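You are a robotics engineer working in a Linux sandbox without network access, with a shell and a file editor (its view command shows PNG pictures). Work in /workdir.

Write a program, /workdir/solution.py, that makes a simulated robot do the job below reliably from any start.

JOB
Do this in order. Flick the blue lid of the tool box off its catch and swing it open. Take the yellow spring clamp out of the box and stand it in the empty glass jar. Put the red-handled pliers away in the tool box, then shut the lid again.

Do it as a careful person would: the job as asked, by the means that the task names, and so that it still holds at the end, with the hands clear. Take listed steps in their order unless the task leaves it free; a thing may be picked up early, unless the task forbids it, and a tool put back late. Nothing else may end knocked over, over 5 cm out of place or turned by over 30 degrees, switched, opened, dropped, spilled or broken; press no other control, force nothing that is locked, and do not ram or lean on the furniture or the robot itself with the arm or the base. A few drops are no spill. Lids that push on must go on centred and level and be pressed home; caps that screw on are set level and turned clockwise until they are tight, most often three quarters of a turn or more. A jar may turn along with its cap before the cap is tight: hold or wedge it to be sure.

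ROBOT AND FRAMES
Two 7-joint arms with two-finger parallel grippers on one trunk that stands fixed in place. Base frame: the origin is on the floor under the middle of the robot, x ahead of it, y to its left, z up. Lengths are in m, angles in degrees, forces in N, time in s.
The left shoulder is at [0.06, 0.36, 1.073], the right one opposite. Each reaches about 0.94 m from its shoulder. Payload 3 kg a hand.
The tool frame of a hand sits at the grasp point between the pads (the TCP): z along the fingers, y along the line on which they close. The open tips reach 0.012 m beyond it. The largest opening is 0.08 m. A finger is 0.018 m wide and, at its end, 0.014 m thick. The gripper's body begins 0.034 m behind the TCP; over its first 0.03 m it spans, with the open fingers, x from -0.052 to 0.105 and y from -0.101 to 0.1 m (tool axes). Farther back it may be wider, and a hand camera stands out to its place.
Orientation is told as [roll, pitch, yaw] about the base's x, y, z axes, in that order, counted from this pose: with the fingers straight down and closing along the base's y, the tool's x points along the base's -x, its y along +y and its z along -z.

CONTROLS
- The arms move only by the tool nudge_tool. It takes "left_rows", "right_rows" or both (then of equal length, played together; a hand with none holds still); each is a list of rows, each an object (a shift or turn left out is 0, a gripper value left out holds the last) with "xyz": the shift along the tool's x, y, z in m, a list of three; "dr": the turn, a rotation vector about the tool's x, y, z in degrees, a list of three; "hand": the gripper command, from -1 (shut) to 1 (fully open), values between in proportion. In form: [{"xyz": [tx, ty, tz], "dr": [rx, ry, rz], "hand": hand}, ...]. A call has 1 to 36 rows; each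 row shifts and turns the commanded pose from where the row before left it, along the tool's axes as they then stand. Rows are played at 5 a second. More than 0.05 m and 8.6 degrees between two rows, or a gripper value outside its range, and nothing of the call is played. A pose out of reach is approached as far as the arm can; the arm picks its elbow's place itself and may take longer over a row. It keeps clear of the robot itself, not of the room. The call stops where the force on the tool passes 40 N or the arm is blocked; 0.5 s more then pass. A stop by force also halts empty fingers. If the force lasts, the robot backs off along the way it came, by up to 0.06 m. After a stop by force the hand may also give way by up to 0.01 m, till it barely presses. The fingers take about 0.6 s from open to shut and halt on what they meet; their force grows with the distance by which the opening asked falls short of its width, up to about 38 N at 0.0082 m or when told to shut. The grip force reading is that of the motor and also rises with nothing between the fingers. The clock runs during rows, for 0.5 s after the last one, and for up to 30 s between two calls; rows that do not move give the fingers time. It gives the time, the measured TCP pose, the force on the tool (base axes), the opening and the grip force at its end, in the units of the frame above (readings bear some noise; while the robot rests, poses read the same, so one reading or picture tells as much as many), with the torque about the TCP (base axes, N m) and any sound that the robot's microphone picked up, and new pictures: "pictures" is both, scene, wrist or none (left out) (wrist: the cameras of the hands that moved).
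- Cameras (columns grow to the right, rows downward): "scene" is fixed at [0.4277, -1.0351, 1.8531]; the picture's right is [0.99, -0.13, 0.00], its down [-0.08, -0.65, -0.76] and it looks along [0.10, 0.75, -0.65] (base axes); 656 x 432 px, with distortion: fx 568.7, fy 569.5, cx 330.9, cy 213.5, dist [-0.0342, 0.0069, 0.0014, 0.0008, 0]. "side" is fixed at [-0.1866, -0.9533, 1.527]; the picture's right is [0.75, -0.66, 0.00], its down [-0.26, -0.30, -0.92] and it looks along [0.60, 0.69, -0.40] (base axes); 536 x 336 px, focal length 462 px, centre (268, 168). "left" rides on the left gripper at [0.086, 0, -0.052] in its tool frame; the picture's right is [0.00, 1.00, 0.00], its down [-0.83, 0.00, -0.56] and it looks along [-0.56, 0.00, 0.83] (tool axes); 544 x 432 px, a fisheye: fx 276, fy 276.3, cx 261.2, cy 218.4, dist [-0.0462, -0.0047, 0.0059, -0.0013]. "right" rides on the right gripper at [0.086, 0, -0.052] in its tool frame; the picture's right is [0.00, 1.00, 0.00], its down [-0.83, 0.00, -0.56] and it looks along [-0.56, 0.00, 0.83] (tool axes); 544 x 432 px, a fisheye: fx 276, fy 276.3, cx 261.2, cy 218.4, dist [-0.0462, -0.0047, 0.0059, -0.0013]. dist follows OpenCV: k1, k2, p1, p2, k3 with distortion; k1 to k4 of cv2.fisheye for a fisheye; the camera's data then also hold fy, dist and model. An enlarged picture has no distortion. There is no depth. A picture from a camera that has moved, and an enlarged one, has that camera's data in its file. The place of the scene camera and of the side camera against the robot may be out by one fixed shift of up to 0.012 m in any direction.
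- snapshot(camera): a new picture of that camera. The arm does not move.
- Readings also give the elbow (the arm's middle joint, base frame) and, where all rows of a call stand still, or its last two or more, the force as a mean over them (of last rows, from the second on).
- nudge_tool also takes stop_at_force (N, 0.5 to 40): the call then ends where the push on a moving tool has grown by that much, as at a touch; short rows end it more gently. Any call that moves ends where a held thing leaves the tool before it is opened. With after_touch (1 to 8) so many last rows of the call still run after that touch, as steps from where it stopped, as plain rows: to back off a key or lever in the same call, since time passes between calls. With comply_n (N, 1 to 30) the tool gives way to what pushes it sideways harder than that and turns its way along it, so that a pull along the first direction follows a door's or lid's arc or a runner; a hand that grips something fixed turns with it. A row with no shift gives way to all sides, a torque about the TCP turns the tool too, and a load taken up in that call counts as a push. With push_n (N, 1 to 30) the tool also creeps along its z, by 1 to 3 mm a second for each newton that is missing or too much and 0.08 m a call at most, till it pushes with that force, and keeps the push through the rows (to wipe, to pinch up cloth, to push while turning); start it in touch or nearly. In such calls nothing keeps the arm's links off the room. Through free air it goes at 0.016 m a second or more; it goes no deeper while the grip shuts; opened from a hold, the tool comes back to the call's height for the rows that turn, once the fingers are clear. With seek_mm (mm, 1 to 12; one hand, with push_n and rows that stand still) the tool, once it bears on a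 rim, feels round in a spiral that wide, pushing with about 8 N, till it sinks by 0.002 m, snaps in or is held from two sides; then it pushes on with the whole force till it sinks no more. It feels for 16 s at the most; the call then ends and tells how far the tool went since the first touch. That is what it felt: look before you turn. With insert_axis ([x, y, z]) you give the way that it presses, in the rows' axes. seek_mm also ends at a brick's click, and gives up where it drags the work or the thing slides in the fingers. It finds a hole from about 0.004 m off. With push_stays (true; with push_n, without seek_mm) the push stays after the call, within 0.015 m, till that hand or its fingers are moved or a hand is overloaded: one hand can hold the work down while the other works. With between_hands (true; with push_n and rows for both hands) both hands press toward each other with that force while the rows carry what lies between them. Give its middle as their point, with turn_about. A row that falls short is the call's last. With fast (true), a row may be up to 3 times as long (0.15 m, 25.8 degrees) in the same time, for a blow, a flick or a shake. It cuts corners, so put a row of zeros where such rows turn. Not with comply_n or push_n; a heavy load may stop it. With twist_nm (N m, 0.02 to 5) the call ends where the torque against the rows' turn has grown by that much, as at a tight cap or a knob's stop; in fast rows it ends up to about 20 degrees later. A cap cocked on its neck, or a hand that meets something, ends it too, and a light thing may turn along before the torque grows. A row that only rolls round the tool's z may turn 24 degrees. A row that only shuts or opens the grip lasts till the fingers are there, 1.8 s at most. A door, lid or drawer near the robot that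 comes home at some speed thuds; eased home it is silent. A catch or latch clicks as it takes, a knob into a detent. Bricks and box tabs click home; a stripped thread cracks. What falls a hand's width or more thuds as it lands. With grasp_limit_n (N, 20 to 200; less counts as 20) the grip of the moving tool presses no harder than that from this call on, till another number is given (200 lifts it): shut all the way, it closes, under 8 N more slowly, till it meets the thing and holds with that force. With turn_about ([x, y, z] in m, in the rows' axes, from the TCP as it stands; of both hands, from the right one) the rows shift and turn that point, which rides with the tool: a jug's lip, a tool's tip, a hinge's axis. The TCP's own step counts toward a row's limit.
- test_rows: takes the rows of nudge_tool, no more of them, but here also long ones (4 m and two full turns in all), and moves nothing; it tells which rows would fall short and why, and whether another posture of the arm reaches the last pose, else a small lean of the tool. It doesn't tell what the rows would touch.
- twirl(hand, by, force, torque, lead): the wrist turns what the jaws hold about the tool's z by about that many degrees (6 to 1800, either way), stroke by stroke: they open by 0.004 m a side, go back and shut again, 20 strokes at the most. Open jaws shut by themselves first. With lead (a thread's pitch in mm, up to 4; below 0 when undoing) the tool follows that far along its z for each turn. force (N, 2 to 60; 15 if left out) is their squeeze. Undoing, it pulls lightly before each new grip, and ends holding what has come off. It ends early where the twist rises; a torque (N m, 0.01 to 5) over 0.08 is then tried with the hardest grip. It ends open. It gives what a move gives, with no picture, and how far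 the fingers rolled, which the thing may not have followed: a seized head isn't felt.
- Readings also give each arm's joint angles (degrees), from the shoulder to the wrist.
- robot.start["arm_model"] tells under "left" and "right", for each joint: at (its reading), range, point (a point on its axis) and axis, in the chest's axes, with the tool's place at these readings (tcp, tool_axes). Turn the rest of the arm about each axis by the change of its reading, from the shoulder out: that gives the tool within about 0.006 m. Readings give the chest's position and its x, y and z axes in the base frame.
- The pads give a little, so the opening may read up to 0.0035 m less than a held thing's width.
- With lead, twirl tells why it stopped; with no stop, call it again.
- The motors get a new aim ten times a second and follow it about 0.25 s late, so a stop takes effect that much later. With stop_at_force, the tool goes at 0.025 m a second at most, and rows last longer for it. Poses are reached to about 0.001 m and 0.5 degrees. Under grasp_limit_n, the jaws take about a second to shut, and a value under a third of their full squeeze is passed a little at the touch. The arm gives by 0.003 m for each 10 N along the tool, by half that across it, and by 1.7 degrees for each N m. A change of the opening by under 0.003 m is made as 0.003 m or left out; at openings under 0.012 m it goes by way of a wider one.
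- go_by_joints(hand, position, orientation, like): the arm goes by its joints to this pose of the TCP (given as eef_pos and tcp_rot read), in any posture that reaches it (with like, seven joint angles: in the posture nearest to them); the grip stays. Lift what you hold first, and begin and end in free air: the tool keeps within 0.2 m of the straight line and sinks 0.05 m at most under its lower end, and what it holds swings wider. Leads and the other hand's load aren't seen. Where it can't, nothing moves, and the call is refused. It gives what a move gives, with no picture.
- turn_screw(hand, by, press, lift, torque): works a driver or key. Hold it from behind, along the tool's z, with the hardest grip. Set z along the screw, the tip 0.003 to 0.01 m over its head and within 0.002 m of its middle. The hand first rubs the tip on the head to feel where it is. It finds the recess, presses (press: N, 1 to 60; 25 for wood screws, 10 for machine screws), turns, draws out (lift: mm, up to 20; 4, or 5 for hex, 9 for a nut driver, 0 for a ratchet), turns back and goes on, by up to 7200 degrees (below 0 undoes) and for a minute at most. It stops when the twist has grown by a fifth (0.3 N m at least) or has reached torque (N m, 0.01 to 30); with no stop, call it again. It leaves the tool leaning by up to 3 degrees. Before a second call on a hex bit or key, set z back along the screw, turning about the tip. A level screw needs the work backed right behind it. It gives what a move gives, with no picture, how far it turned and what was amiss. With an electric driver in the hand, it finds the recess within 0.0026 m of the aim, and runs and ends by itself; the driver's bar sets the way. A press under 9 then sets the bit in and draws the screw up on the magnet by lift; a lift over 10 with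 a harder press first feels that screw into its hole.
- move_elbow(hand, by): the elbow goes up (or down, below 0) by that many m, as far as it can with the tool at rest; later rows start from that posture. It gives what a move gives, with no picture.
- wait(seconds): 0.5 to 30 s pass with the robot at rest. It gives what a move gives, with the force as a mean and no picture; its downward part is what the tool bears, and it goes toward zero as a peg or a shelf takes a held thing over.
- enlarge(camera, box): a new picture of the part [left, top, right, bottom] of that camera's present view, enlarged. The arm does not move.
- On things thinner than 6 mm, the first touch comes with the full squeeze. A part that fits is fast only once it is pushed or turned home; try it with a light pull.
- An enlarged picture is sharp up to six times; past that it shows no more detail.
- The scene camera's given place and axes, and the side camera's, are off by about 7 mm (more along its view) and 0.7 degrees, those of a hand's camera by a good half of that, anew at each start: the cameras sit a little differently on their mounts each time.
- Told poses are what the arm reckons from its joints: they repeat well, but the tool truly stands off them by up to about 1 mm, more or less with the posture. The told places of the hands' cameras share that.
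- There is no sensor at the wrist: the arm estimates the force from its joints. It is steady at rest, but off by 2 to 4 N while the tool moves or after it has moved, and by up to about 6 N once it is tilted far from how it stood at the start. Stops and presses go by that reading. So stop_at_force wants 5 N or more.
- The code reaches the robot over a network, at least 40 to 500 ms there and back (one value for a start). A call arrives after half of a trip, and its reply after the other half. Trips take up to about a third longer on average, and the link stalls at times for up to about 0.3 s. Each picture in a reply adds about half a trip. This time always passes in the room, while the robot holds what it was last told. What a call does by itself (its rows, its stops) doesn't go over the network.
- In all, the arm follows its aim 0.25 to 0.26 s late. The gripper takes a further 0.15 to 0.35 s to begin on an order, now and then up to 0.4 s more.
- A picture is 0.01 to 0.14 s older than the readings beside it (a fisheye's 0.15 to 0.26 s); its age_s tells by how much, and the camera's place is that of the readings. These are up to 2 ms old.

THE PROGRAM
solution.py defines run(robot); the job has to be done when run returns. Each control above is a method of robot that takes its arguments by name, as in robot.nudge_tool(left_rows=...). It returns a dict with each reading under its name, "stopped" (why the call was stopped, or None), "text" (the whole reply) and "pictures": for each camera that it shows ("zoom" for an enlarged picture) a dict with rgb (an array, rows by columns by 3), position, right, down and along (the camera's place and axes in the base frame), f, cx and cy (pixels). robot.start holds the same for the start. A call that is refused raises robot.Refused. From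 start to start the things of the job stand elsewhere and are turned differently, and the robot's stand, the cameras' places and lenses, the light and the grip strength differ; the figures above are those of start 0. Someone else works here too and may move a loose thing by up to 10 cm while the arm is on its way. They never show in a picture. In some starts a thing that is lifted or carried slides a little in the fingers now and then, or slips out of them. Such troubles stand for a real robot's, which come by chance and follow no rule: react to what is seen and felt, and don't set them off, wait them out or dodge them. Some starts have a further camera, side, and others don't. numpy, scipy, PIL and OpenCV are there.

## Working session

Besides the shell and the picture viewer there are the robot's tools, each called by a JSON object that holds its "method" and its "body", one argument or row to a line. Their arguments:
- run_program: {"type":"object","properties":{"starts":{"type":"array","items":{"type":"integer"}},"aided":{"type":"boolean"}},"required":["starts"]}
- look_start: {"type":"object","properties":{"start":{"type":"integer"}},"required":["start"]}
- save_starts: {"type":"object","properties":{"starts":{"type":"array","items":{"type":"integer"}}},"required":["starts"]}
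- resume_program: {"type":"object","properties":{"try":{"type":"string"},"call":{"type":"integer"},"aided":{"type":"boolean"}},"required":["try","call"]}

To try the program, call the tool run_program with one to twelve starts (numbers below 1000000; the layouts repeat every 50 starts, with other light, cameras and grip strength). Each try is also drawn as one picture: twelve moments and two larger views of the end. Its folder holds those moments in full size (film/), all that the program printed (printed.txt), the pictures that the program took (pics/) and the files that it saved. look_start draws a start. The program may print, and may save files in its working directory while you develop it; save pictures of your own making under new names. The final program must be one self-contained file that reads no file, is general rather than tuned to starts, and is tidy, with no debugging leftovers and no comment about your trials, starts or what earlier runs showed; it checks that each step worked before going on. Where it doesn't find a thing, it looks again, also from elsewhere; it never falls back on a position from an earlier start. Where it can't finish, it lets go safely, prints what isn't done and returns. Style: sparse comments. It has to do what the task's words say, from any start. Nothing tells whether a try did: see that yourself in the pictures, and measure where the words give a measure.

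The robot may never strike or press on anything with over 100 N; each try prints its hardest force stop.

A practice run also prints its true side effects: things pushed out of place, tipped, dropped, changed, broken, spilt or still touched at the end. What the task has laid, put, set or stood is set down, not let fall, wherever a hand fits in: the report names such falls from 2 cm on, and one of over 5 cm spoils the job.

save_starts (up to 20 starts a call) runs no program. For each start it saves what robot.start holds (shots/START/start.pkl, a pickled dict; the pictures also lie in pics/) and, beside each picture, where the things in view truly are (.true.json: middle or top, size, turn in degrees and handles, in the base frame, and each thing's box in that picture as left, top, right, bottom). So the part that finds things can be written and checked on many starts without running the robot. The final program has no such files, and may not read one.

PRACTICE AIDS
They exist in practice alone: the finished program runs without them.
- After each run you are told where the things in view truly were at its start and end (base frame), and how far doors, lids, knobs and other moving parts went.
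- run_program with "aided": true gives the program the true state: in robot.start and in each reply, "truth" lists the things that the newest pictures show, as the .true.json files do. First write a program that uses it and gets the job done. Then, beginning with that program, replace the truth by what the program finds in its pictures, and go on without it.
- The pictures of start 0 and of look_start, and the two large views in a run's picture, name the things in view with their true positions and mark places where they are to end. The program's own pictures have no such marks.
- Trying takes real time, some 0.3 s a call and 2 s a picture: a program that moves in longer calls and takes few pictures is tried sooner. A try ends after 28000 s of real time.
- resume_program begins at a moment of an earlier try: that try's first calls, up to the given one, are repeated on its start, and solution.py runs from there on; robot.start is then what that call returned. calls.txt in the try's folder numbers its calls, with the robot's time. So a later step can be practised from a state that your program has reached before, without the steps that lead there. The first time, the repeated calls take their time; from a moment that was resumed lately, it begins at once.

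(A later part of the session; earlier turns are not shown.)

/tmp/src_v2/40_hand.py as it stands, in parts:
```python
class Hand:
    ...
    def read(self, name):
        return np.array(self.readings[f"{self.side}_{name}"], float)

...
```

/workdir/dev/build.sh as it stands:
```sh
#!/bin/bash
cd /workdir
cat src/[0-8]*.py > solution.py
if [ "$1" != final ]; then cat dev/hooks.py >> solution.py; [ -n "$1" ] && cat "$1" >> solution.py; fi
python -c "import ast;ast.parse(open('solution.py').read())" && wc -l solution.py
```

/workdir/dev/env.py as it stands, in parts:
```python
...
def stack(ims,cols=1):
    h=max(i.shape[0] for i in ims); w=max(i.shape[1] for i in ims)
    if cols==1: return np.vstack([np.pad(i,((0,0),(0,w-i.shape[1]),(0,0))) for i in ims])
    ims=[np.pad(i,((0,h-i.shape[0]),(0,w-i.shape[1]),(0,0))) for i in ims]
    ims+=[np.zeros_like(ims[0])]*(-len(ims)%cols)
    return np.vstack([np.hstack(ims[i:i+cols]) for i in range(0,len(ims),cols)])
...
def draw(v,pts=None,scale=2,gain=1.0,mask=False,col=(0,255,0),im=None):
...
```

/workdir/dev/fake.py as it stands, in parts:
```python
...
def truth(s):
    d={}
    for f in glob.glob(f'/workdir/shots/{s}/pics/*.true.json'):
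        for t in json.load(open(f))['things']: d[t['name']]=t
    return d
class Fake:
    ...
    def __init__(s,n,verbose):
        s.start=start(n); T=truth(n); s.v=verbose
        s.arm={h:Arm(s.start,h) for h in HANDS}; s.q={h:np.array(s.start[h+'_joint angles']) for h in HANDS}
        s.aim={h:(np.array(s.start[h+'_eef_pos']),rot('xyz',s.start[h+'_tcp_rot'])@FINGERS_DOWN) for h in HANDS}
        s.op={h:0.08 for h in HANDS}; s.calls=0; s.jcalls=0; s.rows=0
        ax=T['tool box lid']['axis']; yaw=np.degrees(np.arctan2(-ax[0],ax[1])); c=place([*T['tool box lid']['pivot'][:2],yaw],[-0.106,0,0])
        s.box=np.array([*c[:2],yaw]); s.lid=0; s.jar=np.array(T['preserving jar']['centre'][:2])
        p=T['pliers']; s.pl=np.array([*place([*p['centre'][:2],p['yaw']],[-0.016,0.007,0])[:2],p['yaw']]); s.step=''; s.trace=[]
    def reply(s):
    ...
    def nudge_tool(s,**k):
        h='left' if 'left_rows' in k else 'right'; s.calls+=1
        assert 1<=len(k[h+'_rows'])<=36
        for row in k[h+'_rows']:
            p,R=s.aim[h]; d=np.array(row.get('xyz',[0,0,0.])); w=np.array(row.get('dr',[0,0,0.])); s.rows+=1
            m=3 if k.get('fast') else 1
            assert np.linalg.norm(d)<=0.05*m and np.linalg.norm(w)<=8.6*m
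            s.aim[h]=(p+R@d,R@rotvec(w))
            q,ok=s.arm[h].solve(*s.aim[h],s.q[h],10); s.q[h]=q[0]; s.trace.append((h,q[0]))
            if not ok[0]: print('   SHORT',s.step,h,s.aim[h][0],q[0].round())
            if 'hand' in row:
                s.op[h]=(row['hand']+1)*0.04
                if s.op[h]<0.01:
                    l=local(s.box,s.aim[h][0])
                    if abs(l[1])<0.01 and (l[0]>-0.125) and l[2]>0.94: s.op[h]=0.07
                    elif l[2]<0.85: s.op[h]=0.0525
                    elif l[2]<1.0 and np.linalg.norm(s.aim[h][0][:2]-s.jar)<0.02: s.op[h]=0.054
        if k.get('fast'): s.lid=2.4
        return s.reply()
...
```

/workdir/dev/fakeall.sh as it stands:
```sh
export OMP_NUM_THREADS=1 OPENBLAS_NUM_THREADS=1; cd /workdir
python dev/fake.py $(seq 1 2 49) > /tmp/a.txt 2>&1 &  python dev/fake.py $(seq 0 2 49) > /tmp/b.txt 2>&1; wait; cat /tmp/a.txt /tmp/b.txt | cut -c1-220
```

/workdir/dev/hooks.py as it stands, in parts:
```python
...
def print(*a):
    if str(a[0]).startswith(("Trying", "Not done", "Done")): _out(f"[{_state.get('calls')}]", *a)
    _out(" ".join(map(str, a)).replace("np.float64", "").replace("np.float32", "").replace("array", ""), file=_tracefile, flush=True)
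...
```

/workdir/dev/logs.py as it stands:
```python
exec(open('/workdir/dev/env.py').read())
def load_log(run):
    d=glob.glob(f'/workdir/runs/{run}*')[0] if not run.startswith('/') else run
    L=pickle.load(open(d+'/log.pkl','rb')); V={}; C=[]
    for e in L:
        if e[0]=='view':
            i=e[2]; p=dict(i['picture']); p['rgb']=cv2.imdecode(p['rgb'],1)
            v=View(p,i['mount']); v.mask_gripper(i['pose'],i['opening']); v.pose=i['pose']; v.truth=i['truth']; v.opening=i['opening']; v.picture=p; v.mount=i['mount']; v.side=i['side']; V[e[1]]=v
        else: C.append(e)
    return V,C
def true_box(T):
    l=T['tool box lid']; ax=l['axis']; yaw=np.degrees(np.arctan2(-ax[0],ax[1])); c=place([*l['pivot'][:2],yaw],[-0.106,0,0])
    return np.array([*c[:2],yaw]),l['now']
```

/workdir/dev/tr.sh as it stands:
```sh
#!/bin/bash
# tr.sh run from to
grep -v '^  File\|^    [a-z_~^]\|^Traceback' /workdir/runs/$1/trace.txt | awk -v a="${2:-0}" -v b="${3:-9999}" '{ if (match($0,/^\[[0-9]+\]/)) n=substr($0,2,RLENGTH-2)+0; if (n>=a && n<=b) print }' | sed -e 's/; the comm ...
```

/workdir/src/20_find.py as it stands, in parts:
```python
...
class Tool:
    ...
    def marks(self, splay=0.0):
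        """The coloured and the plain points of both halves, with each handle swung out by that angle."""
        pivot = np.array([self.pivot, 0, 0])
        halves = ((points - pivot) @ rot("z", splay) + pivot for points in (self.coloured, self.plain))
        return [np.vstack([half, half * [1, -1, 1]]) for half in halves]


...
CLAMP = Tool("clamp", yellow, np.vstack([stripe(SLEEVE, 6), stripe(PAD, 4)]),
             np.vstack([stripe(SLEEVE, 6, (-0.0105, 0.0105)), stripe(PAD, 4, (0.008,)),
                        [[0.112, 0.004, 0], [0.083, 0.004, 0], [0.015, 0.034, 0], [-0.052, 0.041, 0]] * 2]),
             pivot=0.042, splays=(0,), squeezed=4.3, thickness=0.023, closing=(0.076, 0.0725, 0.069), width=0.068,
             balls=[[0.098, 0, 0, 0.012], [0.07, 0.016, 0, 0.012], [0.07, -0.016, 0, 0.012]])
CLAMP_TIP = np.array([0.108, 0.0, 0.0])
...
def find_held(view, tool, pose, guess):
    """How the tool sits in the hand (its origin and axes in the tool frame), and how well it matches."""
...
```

```bash
cd /workdir && sed -i 's/\[-0.016,0.007,0\]/[0.004,0.007,0]/; s/s.op\[h\]=0.0525/s.op[h]=0.046/' dev/fake.py && dev/build.sh && (nohup bash dev/fakeall.sh > /tmp/fakeall.txt 2>&1 &)
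```

```text
1510 solution.py
```

{"method": "run_program", "body": {
  "starts": [45,43,3,22,1,2],
  "aided": true
}}

```text
start 45: the program ran to its end; ended at 227 s after 110 calls; force stops 0; side effects: none; picture: runs/030_start45/film.png
truly, at the start (base frame, m): tool box lid middle [0.679, 0.0, 0.987], turned to -0.0 degrees (shut 0.0, open 105.0); preserving jar middle [0.631, -0.491, 0.876], turned -104.0 degrees; pliers middle [0.614, 0.253, 0.828], turned -171.0 degrees; cheese safe right door middle [0.439, 0.57, 1.3], turned to 0.0 degrees (shut 0.0, open 95.0)
truly, at the end (base frame, m): tool box lid middle [0.682, 0.002, 0.987], turned to -0.0 degrees (shut 0.0, open 105.0); spring clamp middle [0.64, -0.51, 0.904], turned -103.0 degrees; preserving jar middle [0.635, -0.489, 0.876], turned -96.0 degrees; pliers middle [0.696, 0.019, 0.832], turned -130.0 degrees; tool box top [0.683, 0.002, 0.824], turned -90.0 degrees; cheese safe right door middle [0.439, 0.57, 1.3], turned to 0.0 degrees (shut 0.0, open 95.0); cheese safe left door middle [0.141, 0.57, 1.3], turned to 0.0 degrees (shut 0.0, open 95.0)
truly, parts that move: tool box lid turns from 0 (shut) to 105 (open) degrees: -0 at the start, -0 to 104.3 on the way, -0 at the end; cheese safe right door turns from 0 (shut) to 95 (open) degrees: 0 at the start, 0 to 0 on the way, 0 at the end; slow cooker heat dial turns from 210 (shut) to 0 (open) degrees: 210 at the start, 210 to 210 on the way, 210 at the end; jam table spoon drawer slides from 0 (shut) to 352 (open) mm: 0 at the start, 0 to 0 on the way, 0 at the end; left hot plate heat dial turns from 210 (shut) to 0 (open) degrees: 210 at the start, 210 to 210 on the way, 210 at the end; jam table lid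 drawer slides from 0 (shut) to 352 (open) mm: 0 at the start, 0 to 0 on the way, 0 at the end; raisins tin lid turns from 0 (shut) to 105 (open) degrees: -0 at the start, -0 to -0 on the way, -0 at the end; vanilla tin lid turns from 0 (shut) to 105 (open) degrees: -0 at the start, -0 to -0 on the way, -0 at the end
[110] Done.

start 43: the program ran to its end; ended at 249 s after 135 calls; force stops 0; side effects: none; picture: runs/030_start43/film.png
truly, at the start (base frame, m): tool box lid middle [0.515, -0.445, 0.987], turned to -0.0 degrees (shut 0.0, open 105.0); preserving jar middle [0.125, -0.807, 0.876], turned -148.0 degrees; pliers middle [0.87, -0.046, 0.828], turned -176.0 degrees; poppy tin middle [0.711, -0.83, 1.357], turned -140.0 degrees; sesame tin middle [0.624, -0.918, 1.357], turned -130.0 degrees; poppy tin lid middle [0.71, -0.829, 1.42], turned to -0.0 degrees (shut 0.0, open 105.0)
truly, at the end (base frame, m): tool box lid middle [0.516, -0.445, 0.987], turned to -0.0 degrees (shut 0.0, open 105.0); spring clamp middle [0.126, -0.827, 0.905], turned -120.0 degrees; preserving jar middle [0.126, -0.806, 0.876], turned -148.0 degrees; pliers middle [0.517, -0.455, 0.832], turned -3.0 degrees; cheese safe left door middle [0.538, 0.339, 1.3], turned to 0.0 degrees (shut 0.0, open 95.0); cheese safe right door middle [0.749, 0.128, 1.3], turned to 0.0 degrees (shut 0.0, open 95.0)
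truly, parts that move: tool box lid turns from 0 (shut) to 105 (open) degrees: -0 at the start, -0 to 103.7 on the way, -0 at the end; poppy tin lid turns from 0 (shut) to 105 (open) degrees: -0 at the start, -0 to -0 on the way, -0 at the end; cheese safe left door turns from 0 (shut) to 95 (open) degrees: 0 at the start, 0 to 0 on the way, 0 at the end; cheese safe right door turns from 0 (shut) to 95 (open) degrees: 0 at the start, 0 to 0 on the way, 0 at the end; left hot plate heat dial turns from 210 (shut) to 0 (open) degrees: 210 at the start, 210 to 210 on the way, 210 at the end; right hot plate heat dial turns from 210 (shut) to 0 (open) degrees: 210 at the start, 210 to 210 on the way, 210 at the end; slow cooker heat dial turns from 210 (shut) to 0 (open) degrees: 210 at the start, 210 to 210 on the way, 210 at the end; raisins tin lid turns from 0 (shut) to 105 (open) degrees: -0 at the start, -0 to -0 on the way, -0 at the end
[10] Trying to open the lid: it found no way there; nothing moved.
[134] Done.

start 3: the program ran to its end; ended at 211 s after 98 calls; force stops 0; side effects: none; picture: runs/030_start3/film.png
truly, at the start (base frame, m): tool box lid middle [0.729, 0.0, 0.987], turned to -0.0 degrees (shut 0.0, open 105.0); preserving jar middle [0.68, -0.39, 0.876], turned -93.0 degrees; pliers middle [0.677, 0.483, 0.828], turned -141.0 degrees; cheese safe right door middle [0.489, 0.57, 1.3], turned to 0.0 degrees (shut 0.0, open 95.0); cheese safe left door middle [0.191, 0.57, 1.3], turned to 0.0 degrees (shut 0.0, open 95.0)
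truly, at the end (base frame, m): tool box lid middle [0.731, -0.001, 0.987], turned to -0.0 degrees (shut 0.0, open 105.0); spring clamp middle [0.685, -0.41, 0.904], turned -86.0 degrees; preserving jar middle [0.675, -0.391, 0.876], turned -94.0 degrees; pliers middle [0.742, 0.015, 0.832], turned -136.0 degrees; tool box top [0.732, -0.001, 0.824], turned -90.0 degrees; cheese safe right door middle [0.489, 0.57, 1.3], turned to 0.0 degrees (shut 0.0, open 95.0); cheese safe left door middle [0.191, 0.57, 1.3], turned to 0.0 degrees (shut 0.0, open 95.0)
truly, parts that move: tool box lid turns from 0 (shut) to 105 (open) degrees: -0 at the start, -0 to 103.9 on the way, -0 at the end; cheese safe right door turns from 0 (shut) to 95 (open) degrees: 0 at the start, 0 to 0 on the way, 0 at the end; cheese safe left door turns from 0 (shut) to 95 (open) degrees: 0 at the start, 0 to 0 on the way, 0 at the end; jam table spoon drawer slides from 0 (shut) to 352 (open) mm: 0 at the start, 0 to 0 on the way, 0 at the end; left hot plate heat dial turns from 210 (shut) to 0 (open) degrees: 210 at the start, 210 to 210 on the way, 210 at the end; jam table lid drawer slides from 0 (shut) to 352 (open) mm: 0 at the start, 0 to 0 on the way, 0 at the end; raisins tin lid turns from 0 (shut) to 105 (open) degrees: -0 at the start, -0 to -0 on the way, -0 at the end; vanilla tin lid turns from 0 (shut) to 105 (open) degrees: -0 at the start, -0 to -0 on the way, -0 at the end
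[98] Done.

start 22: the program ran to its end; ended at 351 s after 154 calls; force stops 0; side effects: store jar tipped; store jar was pushed out of place; picture: runs/030_start22/film.png
truly, at the start (base frame, m): tool box lid middle [0.729, 0.05, 0.987], turned to -0.0 degrees (shut 0.0, open 105.0); preserving jar middle [0.61, -0.425, 0.876], turned -122.0 degrees; pliers middle [0.642, 0.454, 0.828], turned -81.0 degrees; cheese safe right door middle [0.489, 0.62, 1.3], turned to 0.0 degrees (shut 0.0, open 95.0)
truly, at the end (base frame, m): tool box lid middle [0.892, 0.052, 1.038], turned to 103.7 degrees (shut 0.0, open 105.0); spring clamp middle [0.828, -0.311, 0.88], turned -156.0 degrees; preserving jar middle [0.684, -0.35, 0.861], turned 126.0 degrees; pliers middle [0.642, 0.454, 0.828], turned -81.0 degrees; cheese safe right door middle [0.489, 0.62, 1.3], turned to 0.0 degrees (shut 0.0, open 95.0); cheese safe left door middle [0.191, 0.62, 1.3], turned to 0.0 degrees (shut 0.0, open 95.0)
truly, parts that move: tool box lid turns from 0 (shut) to 105 (open) degrees: -0 at the start, -0 to 103.7 on the way, 103.7 at the end; cheese safe right door turns from 0 (shut) to 95 (open) degrees: 0 at the start, 0 to 0 on the way, 0 at the end; left hot plate heat dial turns from 210 (shut) to 0 (open) degrees: 210 at the start, 210 to 210 on the way, 210 at the end; raisins tin lid turns from 0 (shut) to 105 (open) degrees: -0 at the start, -0 to -0 on the way, -0 at the end; vanilla tin lid turns from 0 (shut) to 105 (open) degrees: -0 at the start, -0 to -0 on the way, -0 at the end; poppy tin lid turns from 0 (shut) to 105 (open) degrees: -0 at the start, -0 to -0 on the way, -0 at the end; cheese safe left door turns from 0 (shut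) to 95 (open) degrees: 0 at the start, 0 to 0 on the way, 0 at the end; right hot plate heat dial turns from 210 (shut) to 0 (open) degrees: 210 at the start, 210 to 210 on the way, 210 at the end
[45] Trying to stand the clamp in the jar: the clamp slipped out of the fingers.
[67] Trying to stand the clamp in the jar: the clamp cannot be found.
[89] Trying to stand the clamp in the jar: the clamp cannot be found.
[109] Trying to stand the clamp in the jar: the clamp cannot be found.
[130] Trying to stand the clamp in the jar: the clamp cannot be found.
[153] Trying to stand the clamp in the jar: the clamp cannot be found.
[154] Not done: stand the clamp in the jar, put the pliers in the box, shut the lid.

start 1: the program ran to its end; ended at 198 s after 92 calls; force stops 0; side effects: none; picture: runs/030_start1/film.png
truly, at the start (base frame, m): tool box lid middle [0.679, 0.05, 0.987], turned to -0.0 degrees (shut 0.0, open 105.0); preserving jar middle [0.55, -0.363, 0.876], turned 92.0 degrees; pliers middle [0.589, 0.416, 0.828], turned -60.0 degrees; cheese safe right door middle [0.439, 0.62, 1.3], turned to 0.0 degrees (shut 0.0, open 95.0)
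truly, at the end (base frame, m): tool box lid middle [0.681, 0.049, 0.987], turned to -0.0 degrees (shut 0.0, open 105.0); spring clamp middle [0.568, -0.372, 0.905], turned -52.0 degrees; preserving jar middle [0.553, -0.359, 0.876], turned 86.0 degrees; pliers middle [0.69, 0.041, 0.832], turned 42.0 degrees; tool box top [0.682, 0.049, 0.824], turned -90.0 degrees; cheese safe right door middle [0.439, 0.62, 1.3], turned to 0.0 degrees (shut 0.0, open 95.0); cheese safe left door middle [0.141, 0.62, 1.3], turned to 0.0 degrees (shut 0.0, open 95.0)
truly, parts that move: tool box lid turns from 0 (shut) to 105 (open) degrees: -0 at the start, -0 to 104.3 on the way, -0 at the end; cheese safe right door turns from 0 (shut) to 95 (open) degrees: 0 at the start, 0 to 0 on the way, 0 at the end; cheese safe left door turns from 0 (shut) to 95 (open) degrees: 0 at the start, 0 to 0 on the way, 0 at the end; jam table spoon drawer slides from 0 (shut) to 352 (open) mm: 0 at the start, 0 to 0 on the way, 0 at the end; left hot plate heat dial turns from 210 (shut) to 0 (open) degrees: 210 at the start, 210 to 210 on the way, 210 at the end; raisins tin lid turns from 0 (shut) to 105 (open) degrees: -0 at the start, -0 to -0 on the way, -0 at the end; vanilla tin lid turns from 0 (shut) to 105 (open) degrees: -0 at the start, -0 to -0 on the way, -0 at the end; poppy tin lid turns from 0 (shut) to 105 (open) degrees: -0 at the start, -0 to -0 on the way, -0 at the end
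[92] Done.

start 2: the program ran to its end; ended at 199 s after 103 calls; force stops 0; side effects: none; picture: runs/030_start2/film.png
truly, at the start (base frame, m): tool box lid middle [0.679, 0.0, 0.987], turned to -0.0 degrees (shut 0.0, open 105.0); preserving jar middle [0.652, -0.477, 0.876], turned 179.0 degrees; pliers middle [0.611, 0.284, 0.828], turned 169.0 degrees; cheese safe right door middle [0.439, 0.57, 1.3], turned to 0.0 degrees (shut 0.0, open 95.0)
truly, at the end (base frame, m): tool box lid middle [0.681, -0.002, 0.987], turned to -0.0 degrees (shut 0.0, open 105.0); spring clamp middle [0.665, -0.492, 0.904], turned -50.0 degrees; preserving jar middle [0.652, -0.475, 0.876], turned 180.0 degrees; pliers middle [0.688, 0.009, 0.832], turned -137.0 degrees; tool box top [0.682, -0.002, 0.824], turned -90.0 degrees; cheese safe right door middle [0.439, 0.57, 1.3], turned to 0.0 degrees (shut 0.0, open 95.0)
truly, parts that move: tool box lid turns from 0 (shut) to 105 (open) degrees: -0 at the start, -0 to 104.4 on the way, -0 at the end; cheese safe right door turns from 0 (shut) to 95 (open) degrees: 0 at the start, 0 to 0 on the way, 0 at the end; cheese safe left door turns from 0 (shut) to 95 (open) degrees: 0 at the start, 0 to 0 on the way, 0 at the end; jam table spoon drawer slides from 0 (shut) to 352 (open) mm: 0 at the start, 0 to 0 on the way, 0 at the end; left hot plate heat dial turns from 210 (shut) to 0 (open) degrees: 210 at the start, 210 to 210 on the way, 210 at the end; jam table lid drawer slides from 0 (shut) to 352 (open) mm: 0 at the start, 0 to 0 on the way, 0 at the end; raisins tin lid turns from 0 (shut) to 105 (open) degrees: -0 at the start, -0 to -0 on the way, -0 at the end; vanilla tin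 lid turns from 0 (shut) to 105 (open) degrees: -0 at the start, -0 to -0 on the way, -0 at the end
[103] Done.
```

```bash
cd /workdir; W=300 dev/tr.sh 030_start22 10 52 | grep -v "^ travel"; cat /tmp/fakeall.txt | cut -c1-200 | grep -v " ok " ; grep -c " ok " /tmp/fakeall.txt; grep -E "HOOK|STAGE" /tmp/fakeall.txt | cut -c1-200
```

```text
[10] nudge left t=24.4 [0.6157, 0.0501, 0.9301] [140.1, 90.0, -39.6] F [-1.6, 0.8, -1.3] op 0.0 17.8 q [19, 27, 21, 130, -142, 76, -22]
[11] nudge left t=26.4 [0.5415, 0.0499, 0.9647] [18.6, 90.0, -161.1] F [-1.9, 1.5, -2.3] op 0.0 18.0 q [21, 15, 24, 142, -134, 77, -22]
[12] look left lid: [0.734, 0.05, 0.991] now=2.1; clamp: [0.732, 0.028, 0.835] yaw=-180.0 tilt=0 foot=[0.823, 0.848]; box: [0.733, 0.05, 0.881] yaw=-90.0 tilt=0 foot=[0.82, 0.943]
 > fit_box 4 [] (([0.7333, 0.0502, 0.7279]), (1.7573420994355926), (0.7678571428571429))
== raise_lid
[13] nudge left t=30.5 [0.5739, 0.0483, 0.9657] [-0.5, 89.2, -179.6] F [-2.7, 2.1, -2.0] op 0.0 18.5 q [20, 18, 23, 137, -135, 74, -24]
[14] nudge left t=32.3 [0.574, 0.0484, 0.9657] [0.5, 89.2, -178.7] F [-2.8, 2.2, -1.6] op 0.08 0.1 q [20, 17, 23, 137, -135, 74, -24]
[15] look left 
 > fit_box 5 [] (([0.7332, 0.0504, 0.206 ]), (1.7991665790928906), (0.6964285714285714))
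[16] nudge left t=33.8 [0.5939, 0.0496, 0.9643] [-0.1, 89.2, -179.9] F [-0.7, 1.1, -2.7] op 0.08 0.1 q [19, 19, 22, 134, -138, 72, -24]
[17] nudge left t=35.8 [0.6177, 0.0497, 0.9632] [1.0, 89.1, -178.9] F [-6.1, 1.6, -1.6] op 0.08 0.1 q [18, 21, 20, 130, -140, 70, -24]
[18] nudge left t=37.9 [0.6178, 0.0497, 0.9629] [-1.2, 88.8, 178.9] F [-5.1, 0.8, -2.6] op 0.0698 25.7 q [18, 21, 20, 130, -140, 70, -24]
[19] nudge left t=45.9 [0.8793, 0.0519, 1.1617] [0.3, 43.7, -179.5] F [-1.0, 1.1, 2.9] op 0.07 26.4 q [9, 49, 28, 51, -48, 48, -138]
[20] nudge left t=48.1 [0.8795, 0.052, 1.1616] [0.3, 43.7, -179.4] F [-1.3, 1.1, -0.5] op 0.08 0.1 q [9, 49, 28, 51, -48, 48, -138]
[21] nudge left t=49.5 [0.8858, 0.0507, 1.1828] [0.3, 43.6, -179.5] F [-1.9, 2.7, -1.4] op 0.08 0.0 q [11, 53, 28, 40, -47, 53, -142]
[22] nudge left t=51.5 [0.8352, 0.0502, 1.1822] [-0.1, 43.3, -179.7] F [-2.1, 1.4, -0.7] op 0.08 0.1 q [5, 37, 29, 67, -48, 46, -133]
[23] look left lid: [0.892, 0.052, 1.039] now=103.6; clamp: [0.718, 0.029, 0.835] yaw=-179.0 tilt=0 foot=[0.823, 0.848]; box: [0.72, 0.051, 0.881] yaw=-89.0 tilt=0 foot=[0.82, 0.943]
 > fit_box 6 [] (([ 0.7154, 0.0551, -0.9541]), (103.28789976045395), (0.4305555555555556))
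== move_clamp
== take_clamp
== locate
[24] nudge left t=57.8 [0.3404, 0.3986, 1.3294] [-0.1, -0.2, -45.0] F [-0.7, 1.3, 0.4] op 0.08 0.1 q [-18, -44, 5, 118, 4, 105, -58]
[25] nudge right t=63.0 [0.7111, 0.0553, 1.0616] [-0.1, -14.9, -0.8] F [-1.2, -0.9, 1.2] op 0.08 0.0 q [26, 36, 12, 72, -18, 62, 43]
[26] look right 
 > fit_box 7 [] (([0.7198, 0.053 , 0.7838]), (105.01920183964778), (0.7666666666666667))
 > find_lying 7 ['clamp'] (([ 0.7519, 0.0505, 180.25 ]), (0.8015254))
== hover
[27] nudge right t=65.3 [0.7394, 0.0502, 0.9816] [0.1, -5.0, 0.3] F [-0.7, -0.4, 1.8] op 0.08 0.0 q [25, 52, 13, 54, -14, 71, 36]
[28] look right 
 > find_lying 8 ['clamp'] (([ 0.7512, 0.0497, 180.25 ]), (0.91272163))
[29] nudge right t=68.1 [0.7507, 0.0507, 0.8902] [0.0, -5.1, 0.3] F [-1.6, 0.3, 2.5] op 0.08 0.1 q [25, 60, 12, 53, -14, 64, 36]
[30] look right 
 > find_lying 9 ['clamp'] (([ 0.7483, 0.0504, 180.625 ]), (0.84711796))
[31] nudge right t=69.9 [0.7407, 0.0506, 0.8684] [0.0, -5.1, 0.8] F [-1.0, -0.7, 1.7] op 0.08 0.0 q [25, 59, 12, 59, -14, 59, 37]
[32] nudge right t=71.8 [0.7413, 0.0511, 0.8404] [0.0, -5.1, 0.8] F [0.0, -1.4, 2.7] op 0.08 0.0 q [25, 62, 11, 58, -14, 58, 37]
[33] nudge right t=73.2 [0.7478, 0.0508, 0.8405] [0.0, -5.1, 0.8] F [-2.0, -1.5, 2.1] op 0.08 0.0 q [25, 63, 11, 54, -14, 59, 36]
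[34] nudge right t=74.6 [0.7478, 0.0508, 0.8404] [0.0, -5.1, 0.7] F [-1.8, -1.5, 2.2] op 0.0705 10.1 q [25, 63, 11, 54, -14, 59, 36] stopped in row 2 (right hand): the held thing left the tool
[35] nudge right t=75.7 [0.7478, 0.0508, 0.8404] [0.0, -5.1, 0.7] F [-1.9, -1.4, 2.3] op 0.0665 10.5 q [25, 63, 11, 54, -14, 59, 36] stopped in row 1 (right hand): the held thing left the tool
[36] nudge right t=78.7 [0.7365, 0.0501, 0.9789] [0.0, -5.1, 0.8] F [-1.8, -1.2, -0.6] op 0.0665 10.2 q [25, 51, 12, 56, -13, 69, 36]
[37] look right lid: [0.892, 0.052, 1.038] now=103.7; clamp: [0.713, 0.029, 0.952] yaw=-175.0 tilt=33 foot=[0.9, 1.003]
 > find_held 10 ['clamp'] (([-0.0019, -0. , 0.0034]), ([-21. , 0.5625, 0. ]), (0.8957510662502712))
[38] nudge right t=81.4 [0.7366, 0.0506, 1.0795] [0.0, -5.1, 0.8] F [-0.6, -1.0, 0.5] op 0.0665 10.4 q [28, 55, 11, 33, -12, 88, 33]
== aim_at_jar
[39] nudge right t=87.4 [0.6298, -0.496, 1.0998] [-0.3, -25.0, 30.3] F [0.1, -0.8, 1.5] op 0.0665 10.6 q [-13, -2, -4, 123, 26, 45, -63]
[40] look right clamp: [0.629, -0.52, 1.066] yaw=-144.0 tilt=53 foot=[0.998, 1.135]
 > find_held 11 ['clamp'] (([-0.0022, -0. , 0.0035]), ([-21.75 , 0.5625, 0.0074]), (0.9448697993490431))
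 > find_jar 11 [] (([ 0.6077, -0.4246]), (0.0744728474389939))
[41] nudge right t=90.6 [0.6049, -0.4263, 1.0642] [-2.3, -68.4, 32.5] F [1.0, -2.0, 2.8] op 0.0665 11.0 q [-6, -8, -8, 141, 106, 42, -132]
[42] look right clamp: [0.628, -0.438, 1.031] yaw=-3.0 tilt=96 foot=[0.953, 1.109]
 > find_held 12 ['clamp'] (([-0.0034, -0. , 0.0033]), ([-20.25 , 0.1875, -0.0074]), (0.8249422009680006))
[43] nudge right t=92.3 [0.6043, -0.4272, 1.0444] [-0.5, -69.7, 30.7] F [0.1, -2.5, 1.4] op 0.0665 10.6 q [-7, -5, -8, 141, 109, 45, -136]
[44] look right clamp: [0.628, -0.437, 1.011] yaw=5.0 tilt=98 foot=[0.934, 1.089]
 > find_held 13 ['clamp'] (([-0.0034, -0. , 0.0039]), ([-20.75 , 0.375 , -0.0057]), (0.827876317829556))
 > find_jar 13 [] (([ 0.6094, -0.4271]), (0.09423101575751054))
== stand_clamp
[45] nudge right t=97.4 [0.6047, -0.4275, 0.9655] [-1.0, -69.3, 31.3] F [1.0, -1.6, 2.9] op 0.0693 0.0 q [-7, 5, -9, 141, 116, 50, -148]
Trying to stand the clamp in the jar: the clamp slipped out of the fingers.
== move_clamp
== clamp_stands
[46] nudge right t=99.6 [0.5481, -0.4609, 1.0292] [-0.4, -55.1, 30.7] F [1.0, -1.6, 3.0] op 0.0693 0.2 q [-9, -12, -9, 147, 87, 36, -121]
[47] look right clamp: [0.828, -0.311, 0.88] yaw=-156.0 tilt=39 foot=[0.822, 0.938]; jar: [0.684, -0.35, 0.861] yaw=126.0 tilt=91 foot=[0.806, 0.916]
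 > standing_match 14 [] 0.10309066
== take_clamp
== locate
[48] nudge right t=104.7 [0.7142, 0.0521, 1.0392] [-0.1, 0.0, 1.0] F [-2.5, -0.3, 2.6] op 0.0693 0.1 q [23, 51, 20, 48, -16, 84, 36]
[49] look right 
 > fit_box 15 [] (([0.7195, 0.0537, 0.8992]), (104.98371547742214), (0.7301587301587301))
 > find_lying 15 ['clamp'] (None, 0.0)
 > find_lying 15 ['clamp'] (([ 0.8644, 0.6114, 258.25 ]), (0.20739926))
[50] nudge right t=109.2 [0.6726, -0.2096, 1.1198] [0.1, -0.1, 0.3] F [-1.7, -0.8, 1.4] op 0.0693 0.2 q [-2, 14, 18, 94, -4, 73, 16]
[51] look right 
 > find_lying 16 ['clamp'] (([ 0.8697, -0.2918, 190.5 ]), (0.2574764))
[52] nudge right t=114.2 [0.3419, -0.4008, 1.3296] [0.1, -0.1, 0.3] F [-0.9, -0.3, 0.8] op 0.0693 0.1 q [-11, -43, 2, 118, 1, 104, -10]
50
19 ok calls 84 rows 579 surve:0 l l (0,31) open_:0 r (c lean 0 cost 0.0) move_:0 l l (p lean 0 cost 0.0) HOOK l l (p lean 0 cost 0.0) stow_:2 r (0,31) r shut_:4 16 s
43 ok calls 102 rows 544 surve:0 l r (-15,47) open_:13 r (c lean 0 cost 0.0) move_:3 r r (p lean 28 cost 5.7) STAGE r r (p lean 0 cost 1.0) stow_:4 r (0,47) r shut_:6 22 s
45 ok calls 85 rows 551 surve:0 l l (0,47) open_:0 r (c lean 0 cost 0.0) move_:0 l l (p lean 12 cost 1.5) HOOK l l (p lean 0 cost 1.0) stow_:3 l (0,47) l shut_:0 18 s
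2 ok calls 83 rows 584 surve:0 l l (0,47) open_:0 r (c lean 0 cost 0.0) move_:0 l l (p lean 12 cost 1.5) HOOK l l (p lean 0 cost 1.0) stow_:4 r (0,47) r shut_:0 22 s
6 ok calls 88 rows 615 surve:0 l l (0,47) open_:0 r (c lean 0 cost 0.0) move_:0 l l (p lean 15 cost 4.2) STAGE l l (p lean 0 cost 0.0) stow_:2 r (0,47) r shut_:4 23 s
12 ok calls 83 rows 579 surve:0 l l (0,47) open_:0 r (c lean 0 cost 0.0) move_:0 l l (p lean 12 cost 1.5) HOOK l l (p lean 0 cost 1.0) stow_:4 r (0,47) r shut_:0 18 s
18 ok calls 90 rows 611 surve:0 l l (0,47) open_:0 r (c lean 0 cost 0.0) move_:0 l l (p lean 44 cost 7.3) STAGE l l (p lean 0 cost 0.0) stow_:8 r (0,47) r shut_:0 20 s
28 ok calls 88 rows 656 surve:0 l l (0,31) open_:0 r (c lean 0 cost 0.0) move_:0 l l (p lean 20 cost 4.3) STAGE l l (p lean 0 cost 0.0) stow_:6 r (0,31) r shut_:0 18 s
40 ok calls 92 rows 619 surve:0 l l (0,47) open_:0 r (c lean 0 cost 0.0) move_:0 l l (p lean 15 cost 2.5) STAGE l l (p lean 0 cost 0.0) stow_:6 r (0,47) r shut_:0 26 s
48 ok calls 86 rows 652 surve:0 l l (0,47) open_:0 r (c lean 0 cost 0.0) move_:0 l l (p lean 10 cost 3.5) STAGE l l (p lean 0 cost 1.0) stow_:3 r (0,47) r shut_:0 18 s
```

View /workdir/runs/030_start22/film.png

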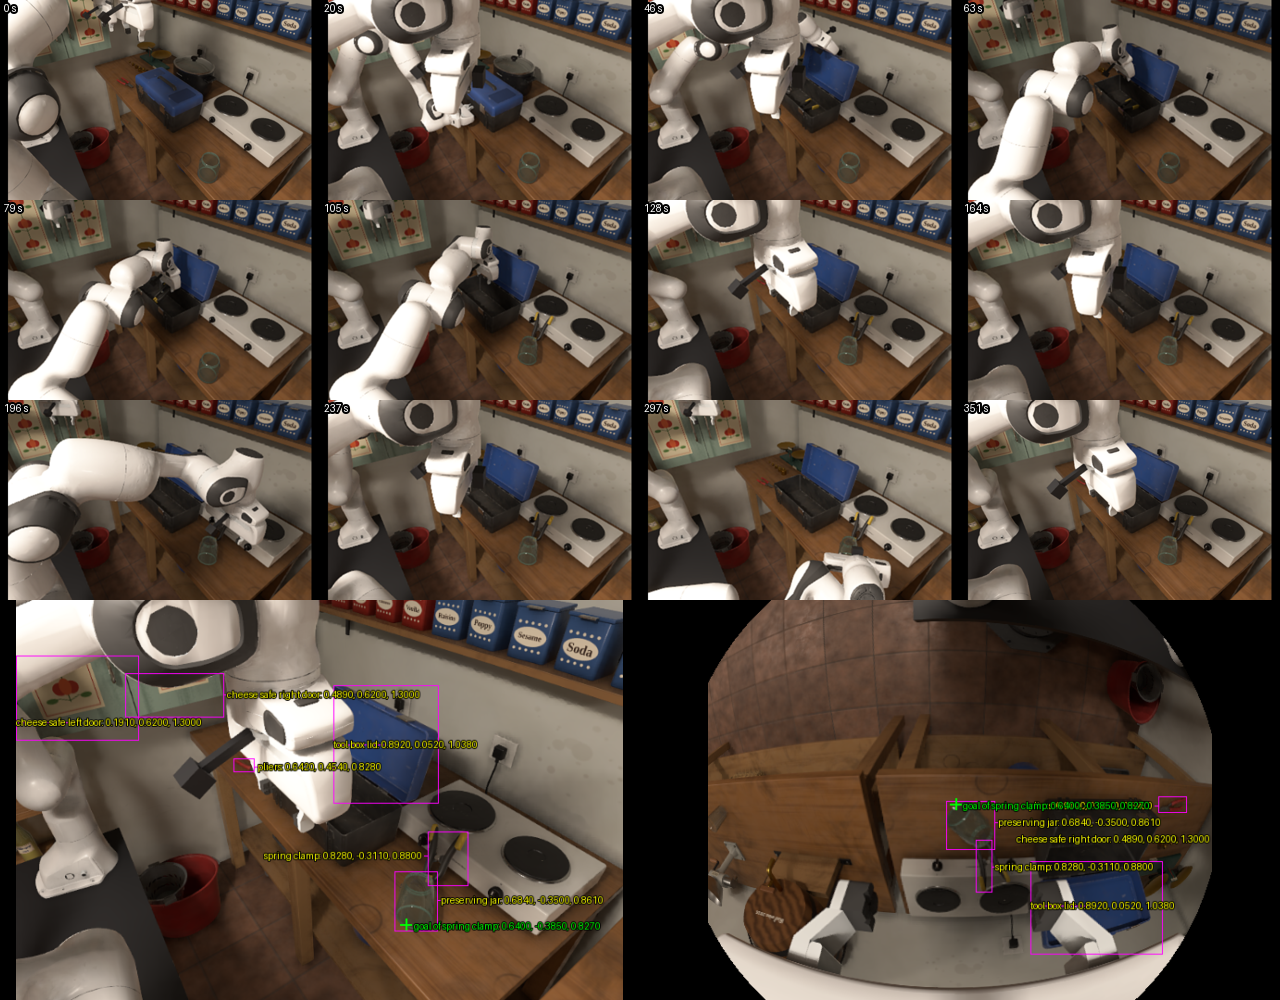

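```bash
cd /workdir && cat > dev/heldcheck.py <<'E'
exec(open('/workdir/dev/logs.py').read())
for run in sys.argv[1:]:
    V,C=load_log(run)
    for e in C:
        if e[0]!='find_held' or e[2][0]!='clamp': continue
        v=V[e[1]]; t=v.truth.get('spring clamp')
        if not t: continue
        seat=find_held(v,CLAMP,v.pose,e[2][2])[0]
        p,A=v.pose; o=p+A@seat[0]; X=A@seat[1]
        tilt=np.degrees(np.arctan2(-X[2,0],X[2,2]))
        c=X.T@(np.array(t['centre'])-o); h=X.T@(np.array(t['handles'][0])-o)
        tip=o+X@CLAMP_TIP
        j=v.truth.get('preserving jar'); d=''
        if j and tip[2]<0.97: d=(X.T@(np.array([*j['centre'][:2],tip[2]])-tip)*1000).round(1)
        print(run,e[1],'tilt true',t['tilt'],'est %.1f'%tilt,'centre',(c*1000).round(1),'handle',(h*1000).round(1),'jar-tip',d,'op',v.opening)
E
python dev/heldcheck.py 030_start22 030_start45 030_start43 030_start3 030_start1 030_start2 028_start45 028_start43 028_start3
python - <<'E'
exec(open('/workdir/dev/logs.py').read())
ims=[]
for run in ('030_start22','030_start45'):
    V,C=load_log(run)
    es=[e for e in C if e[0]=='find_held' and e[2][0]=='clamp']
    for e in (es[0],es[3]):
        v=V[e[1]]; seat=e[3][0]; p,A=v.pose; col,pl=CLAMP.marks(-CLAMP.squeezed)
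        W=lambda q:p+(seat[0]+q@seat[1].T)@A.T
        im=draw(v,W(col),scale=1.5); im=draw(v,W(pl),scale=1.5,im=im,col=(0,0,255)); ims.append(im)
cv2.imwrite('/tmp/a.png',stack(ims,2))
E
```

```text
030_start22 10 tilt true 33 est 26.1 centre [33.5 21.1 -9.9] handle [-0.9 -2.9 -5.7] jar-tip [ 29.7 474.6  16.8] op 0.0665
030_start22 11 tilt true 53 est 46.8 centre [34.  20.5 -9.9] handle [-1.1 -3.  -6.4] jar-tip  op 0.0665
030_start22 12 tilt true 96 est 88.7 centre [ 35.2  21.4 -10.5] handle [ 0.  -2.7 -5.5] jar-tip [-0.1  0.2 -3.2] op 0.0665
030_start22 13 tilt true 98 est 90.5 centre [ 35.2  20.5 -10.5] handle [ 0.3 -3.2 -6. ] jar-tip [-0.   1.3 -0.4] op 0.0665
030_start45 10 tilt true 46 est 44.1 centre [31.3 20.5 -7.8] handle [-4.7 -3.7 -6.6] jar-tip [ -8.8 489.7  -4.2] op 0.0688
030_start45 11 tilt true 72 est 70.7 centre [29.5 20.8 -7.7] handle [-6.2 -3.3 -7.4] jar-tip  op 0.0688
030_start45 12 tilt true 91 est 89.8 centre [30.3 21.3 -8.7] handle [-5.6 -2.9 -7.8] jar-tip [-0.   1.  -1.1] op 0.0688
030_start45 13 tilt true 91 est 90.0 centre [29.8 20.6 -8.5] handle [-5.3 -3.2 -7.7] jar-tip [-0.  -0.5 -0.6] op 0.0688
030_start43 11 tilt true 20 est 20.2 centre [28.3 22.7 -6.4] handle [-6.5 -1.4 -6.5] jar-tip [-74.6 534.1 -25.9] op 0.0688
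030_start43 12 tilt true 46 est 44.7 centre [30.7 21.7 -8. ] handle [-4.4 -2.7 -7.9] jar-tip  op 0.0688
030_start43 13 tilt true 91 est 88.9 centre [31.5 21.7 -8.9] handle [-3.5 -2.2 -8.2] jar-tip [-0.   1.7 -0.3] op 0.0688
030_start43 14 tilt true 92 est 89.1 centre [32.1 21.8 -8.8] handle [-3.9 -2.1 -7.3] jar-tip [0.  1.6 0.9] op 0.0688
030_start3 10 tilt true 49 est 42.4 centre [35.5 22.3 -9. ] handle [ 1.4 -2.6 -4.7] jar-tip [ 45.4 309.1  38.1] op 0.0684
030_start3 11 tilt true 60 est 50.9 centre [37.  21.2 -8.2] handle [ 2.4 -3.  -3. ] jar-tip  op 0.0684
030_start3 12 tilt true 99 est 91.2 centre [36.  21.4 -7.7] handle [ 0.9 -2.7 -2.8] jar-tip [ 0.   0.3 -0. ] op 0.0684
030_start3 13 tilt true 98 est 90.3 centre [36.5 22.2 -8.8] handle [ 1.5 -2.9 -3.9] jar-tip [ 0.   1.4 -2.2] op 0.0684
030_start1 10 tilt true 11 est 11.5 centre [31.7 21.9 -4.5] handle [-2.7 -2.6 -5.5] jar-tip [114.4 290.5  24.9] op 0.067
030_start1 11 tilt true 43 est 40.1 centre [33.8 20.7 -8.2] handle [-0.8 -3.7 -6.4] jar-tip  op 0.067
030_start1 12 tilt true 93 est 87.4 centre [35.2 21.7 -9.6] handle [ 0.3 -3.  -6. ] jar-tip [-0.2  1.  -5.3] op 0.067
030_start1 13 tilt true 95 est 91.2 centre [34.2 20.9 -9.4] handle [-0.7 -3.4 -7.5] jar-tip [-0.   1.5  0.5] op 0.067
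030_start2 10 tilt true 39 est 36.3 centre [30.2 21.  -8.8] handle [-4.5 -2.2 -7. ] jar-tip [-37.1 476.2 -26. ] op 0.0684
030_start2 11 tilt true 65 est 61.3 centre [30.8 20.7 -9.5] handle [-4.1 -3.5 -7. ] jar-tip  op 0.0684
030_start2 12 tilt true 93 est 90.3 centre [32.8 21.3 -8. ] handle [-2.2 -3.1 -5.9] jar-tip [ 0.   0.4 -1.1] op 0.0684
030_start2 13 tilt true 93 est 90.2 centre [33.1 21.1 -8.8] handle [-2.8 -3.4 -6.5] jar-tip [ 0.   0.5 -1.9] op 0.0684
028_start45 10 tilt true 30 est 28.8 centre [30.9 20.3 -7. ] handle [-4.6 -3.3 -6.2] jar-tip [-32.3 491.  -14.2] op 0.0688
028_start45 11 tilt true 56 est 55.3 centre [30.3 21.2 -8.4] handle [-4.3 -2.1 -8. ] jar-tip  op 0.0688
028_start45 12 tilt true 90 est 88.9 centre [32.2 20.8 -8.6] handle [-3.7 -3.2 -8.1] jar-tip [-0.   0.2 -1.2] op 0.0688
028_start45 13 tilt true 91 est 89.0 centre [32.  21.4 -8.5] handle [-3.9 -2.7 -7. ] jar-tip [-0.  -0.2 -1.3] op 0.0688
028_start43 11 tilt true 17 est 17.7 centre [29.2 22.9 -7.1] handle [-6.3 -1.5 -7. ] jar-tip [-71.5 534.3 -19.7] op 0.0685
028_start43 12 tilt true 43 est 40.8 centre [31.8 22.  -8.7] handle [-4.1 -2.5 -8. ] jar-tip  op 0.0685
028_start43 13 tilt true 92 est 89.5 centre [32.3 21.7 -8.8] handle [-2.8 -1.8 -7.4] jar-tip [0.  0.3 0.3] op 0.0685
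028_start43 14 tilt true 88 est 85.4 centre [32.1 22.2 -9.5] handle [-3.1 -1.6 -7.5] jar-tip [-0.8 -0.7 -9.6] op 0.0685
028_start3 10 tilt true 21 est 20.1 centre [29.6 22.6 -6.9] handle [-5.3 -2.1 -6.1] jar-tip [-40.1 390.4 -11. ] op 0.0677
028_start3 11 tilt true 49 est 45.4 centre [31.3 22.  -8.5] handle [-3.6 -1.8 -7.3] jar-tip  op 0.0677
028_start3 12 tilt true 92 est 91.6 centre [29.2 22.  -6.6] handle [-6.8 -1.9 -6.4] jar-tip [-0.1  0.7  2.7] op 0.0677
028_start3 13 tilt true 90 est 90.0 centre [28.6 21.8 -6.8] handle [-6.4 -2.3 -7. ] jar-tip [ 0.   0.3 -1.9] op 0.0677
```

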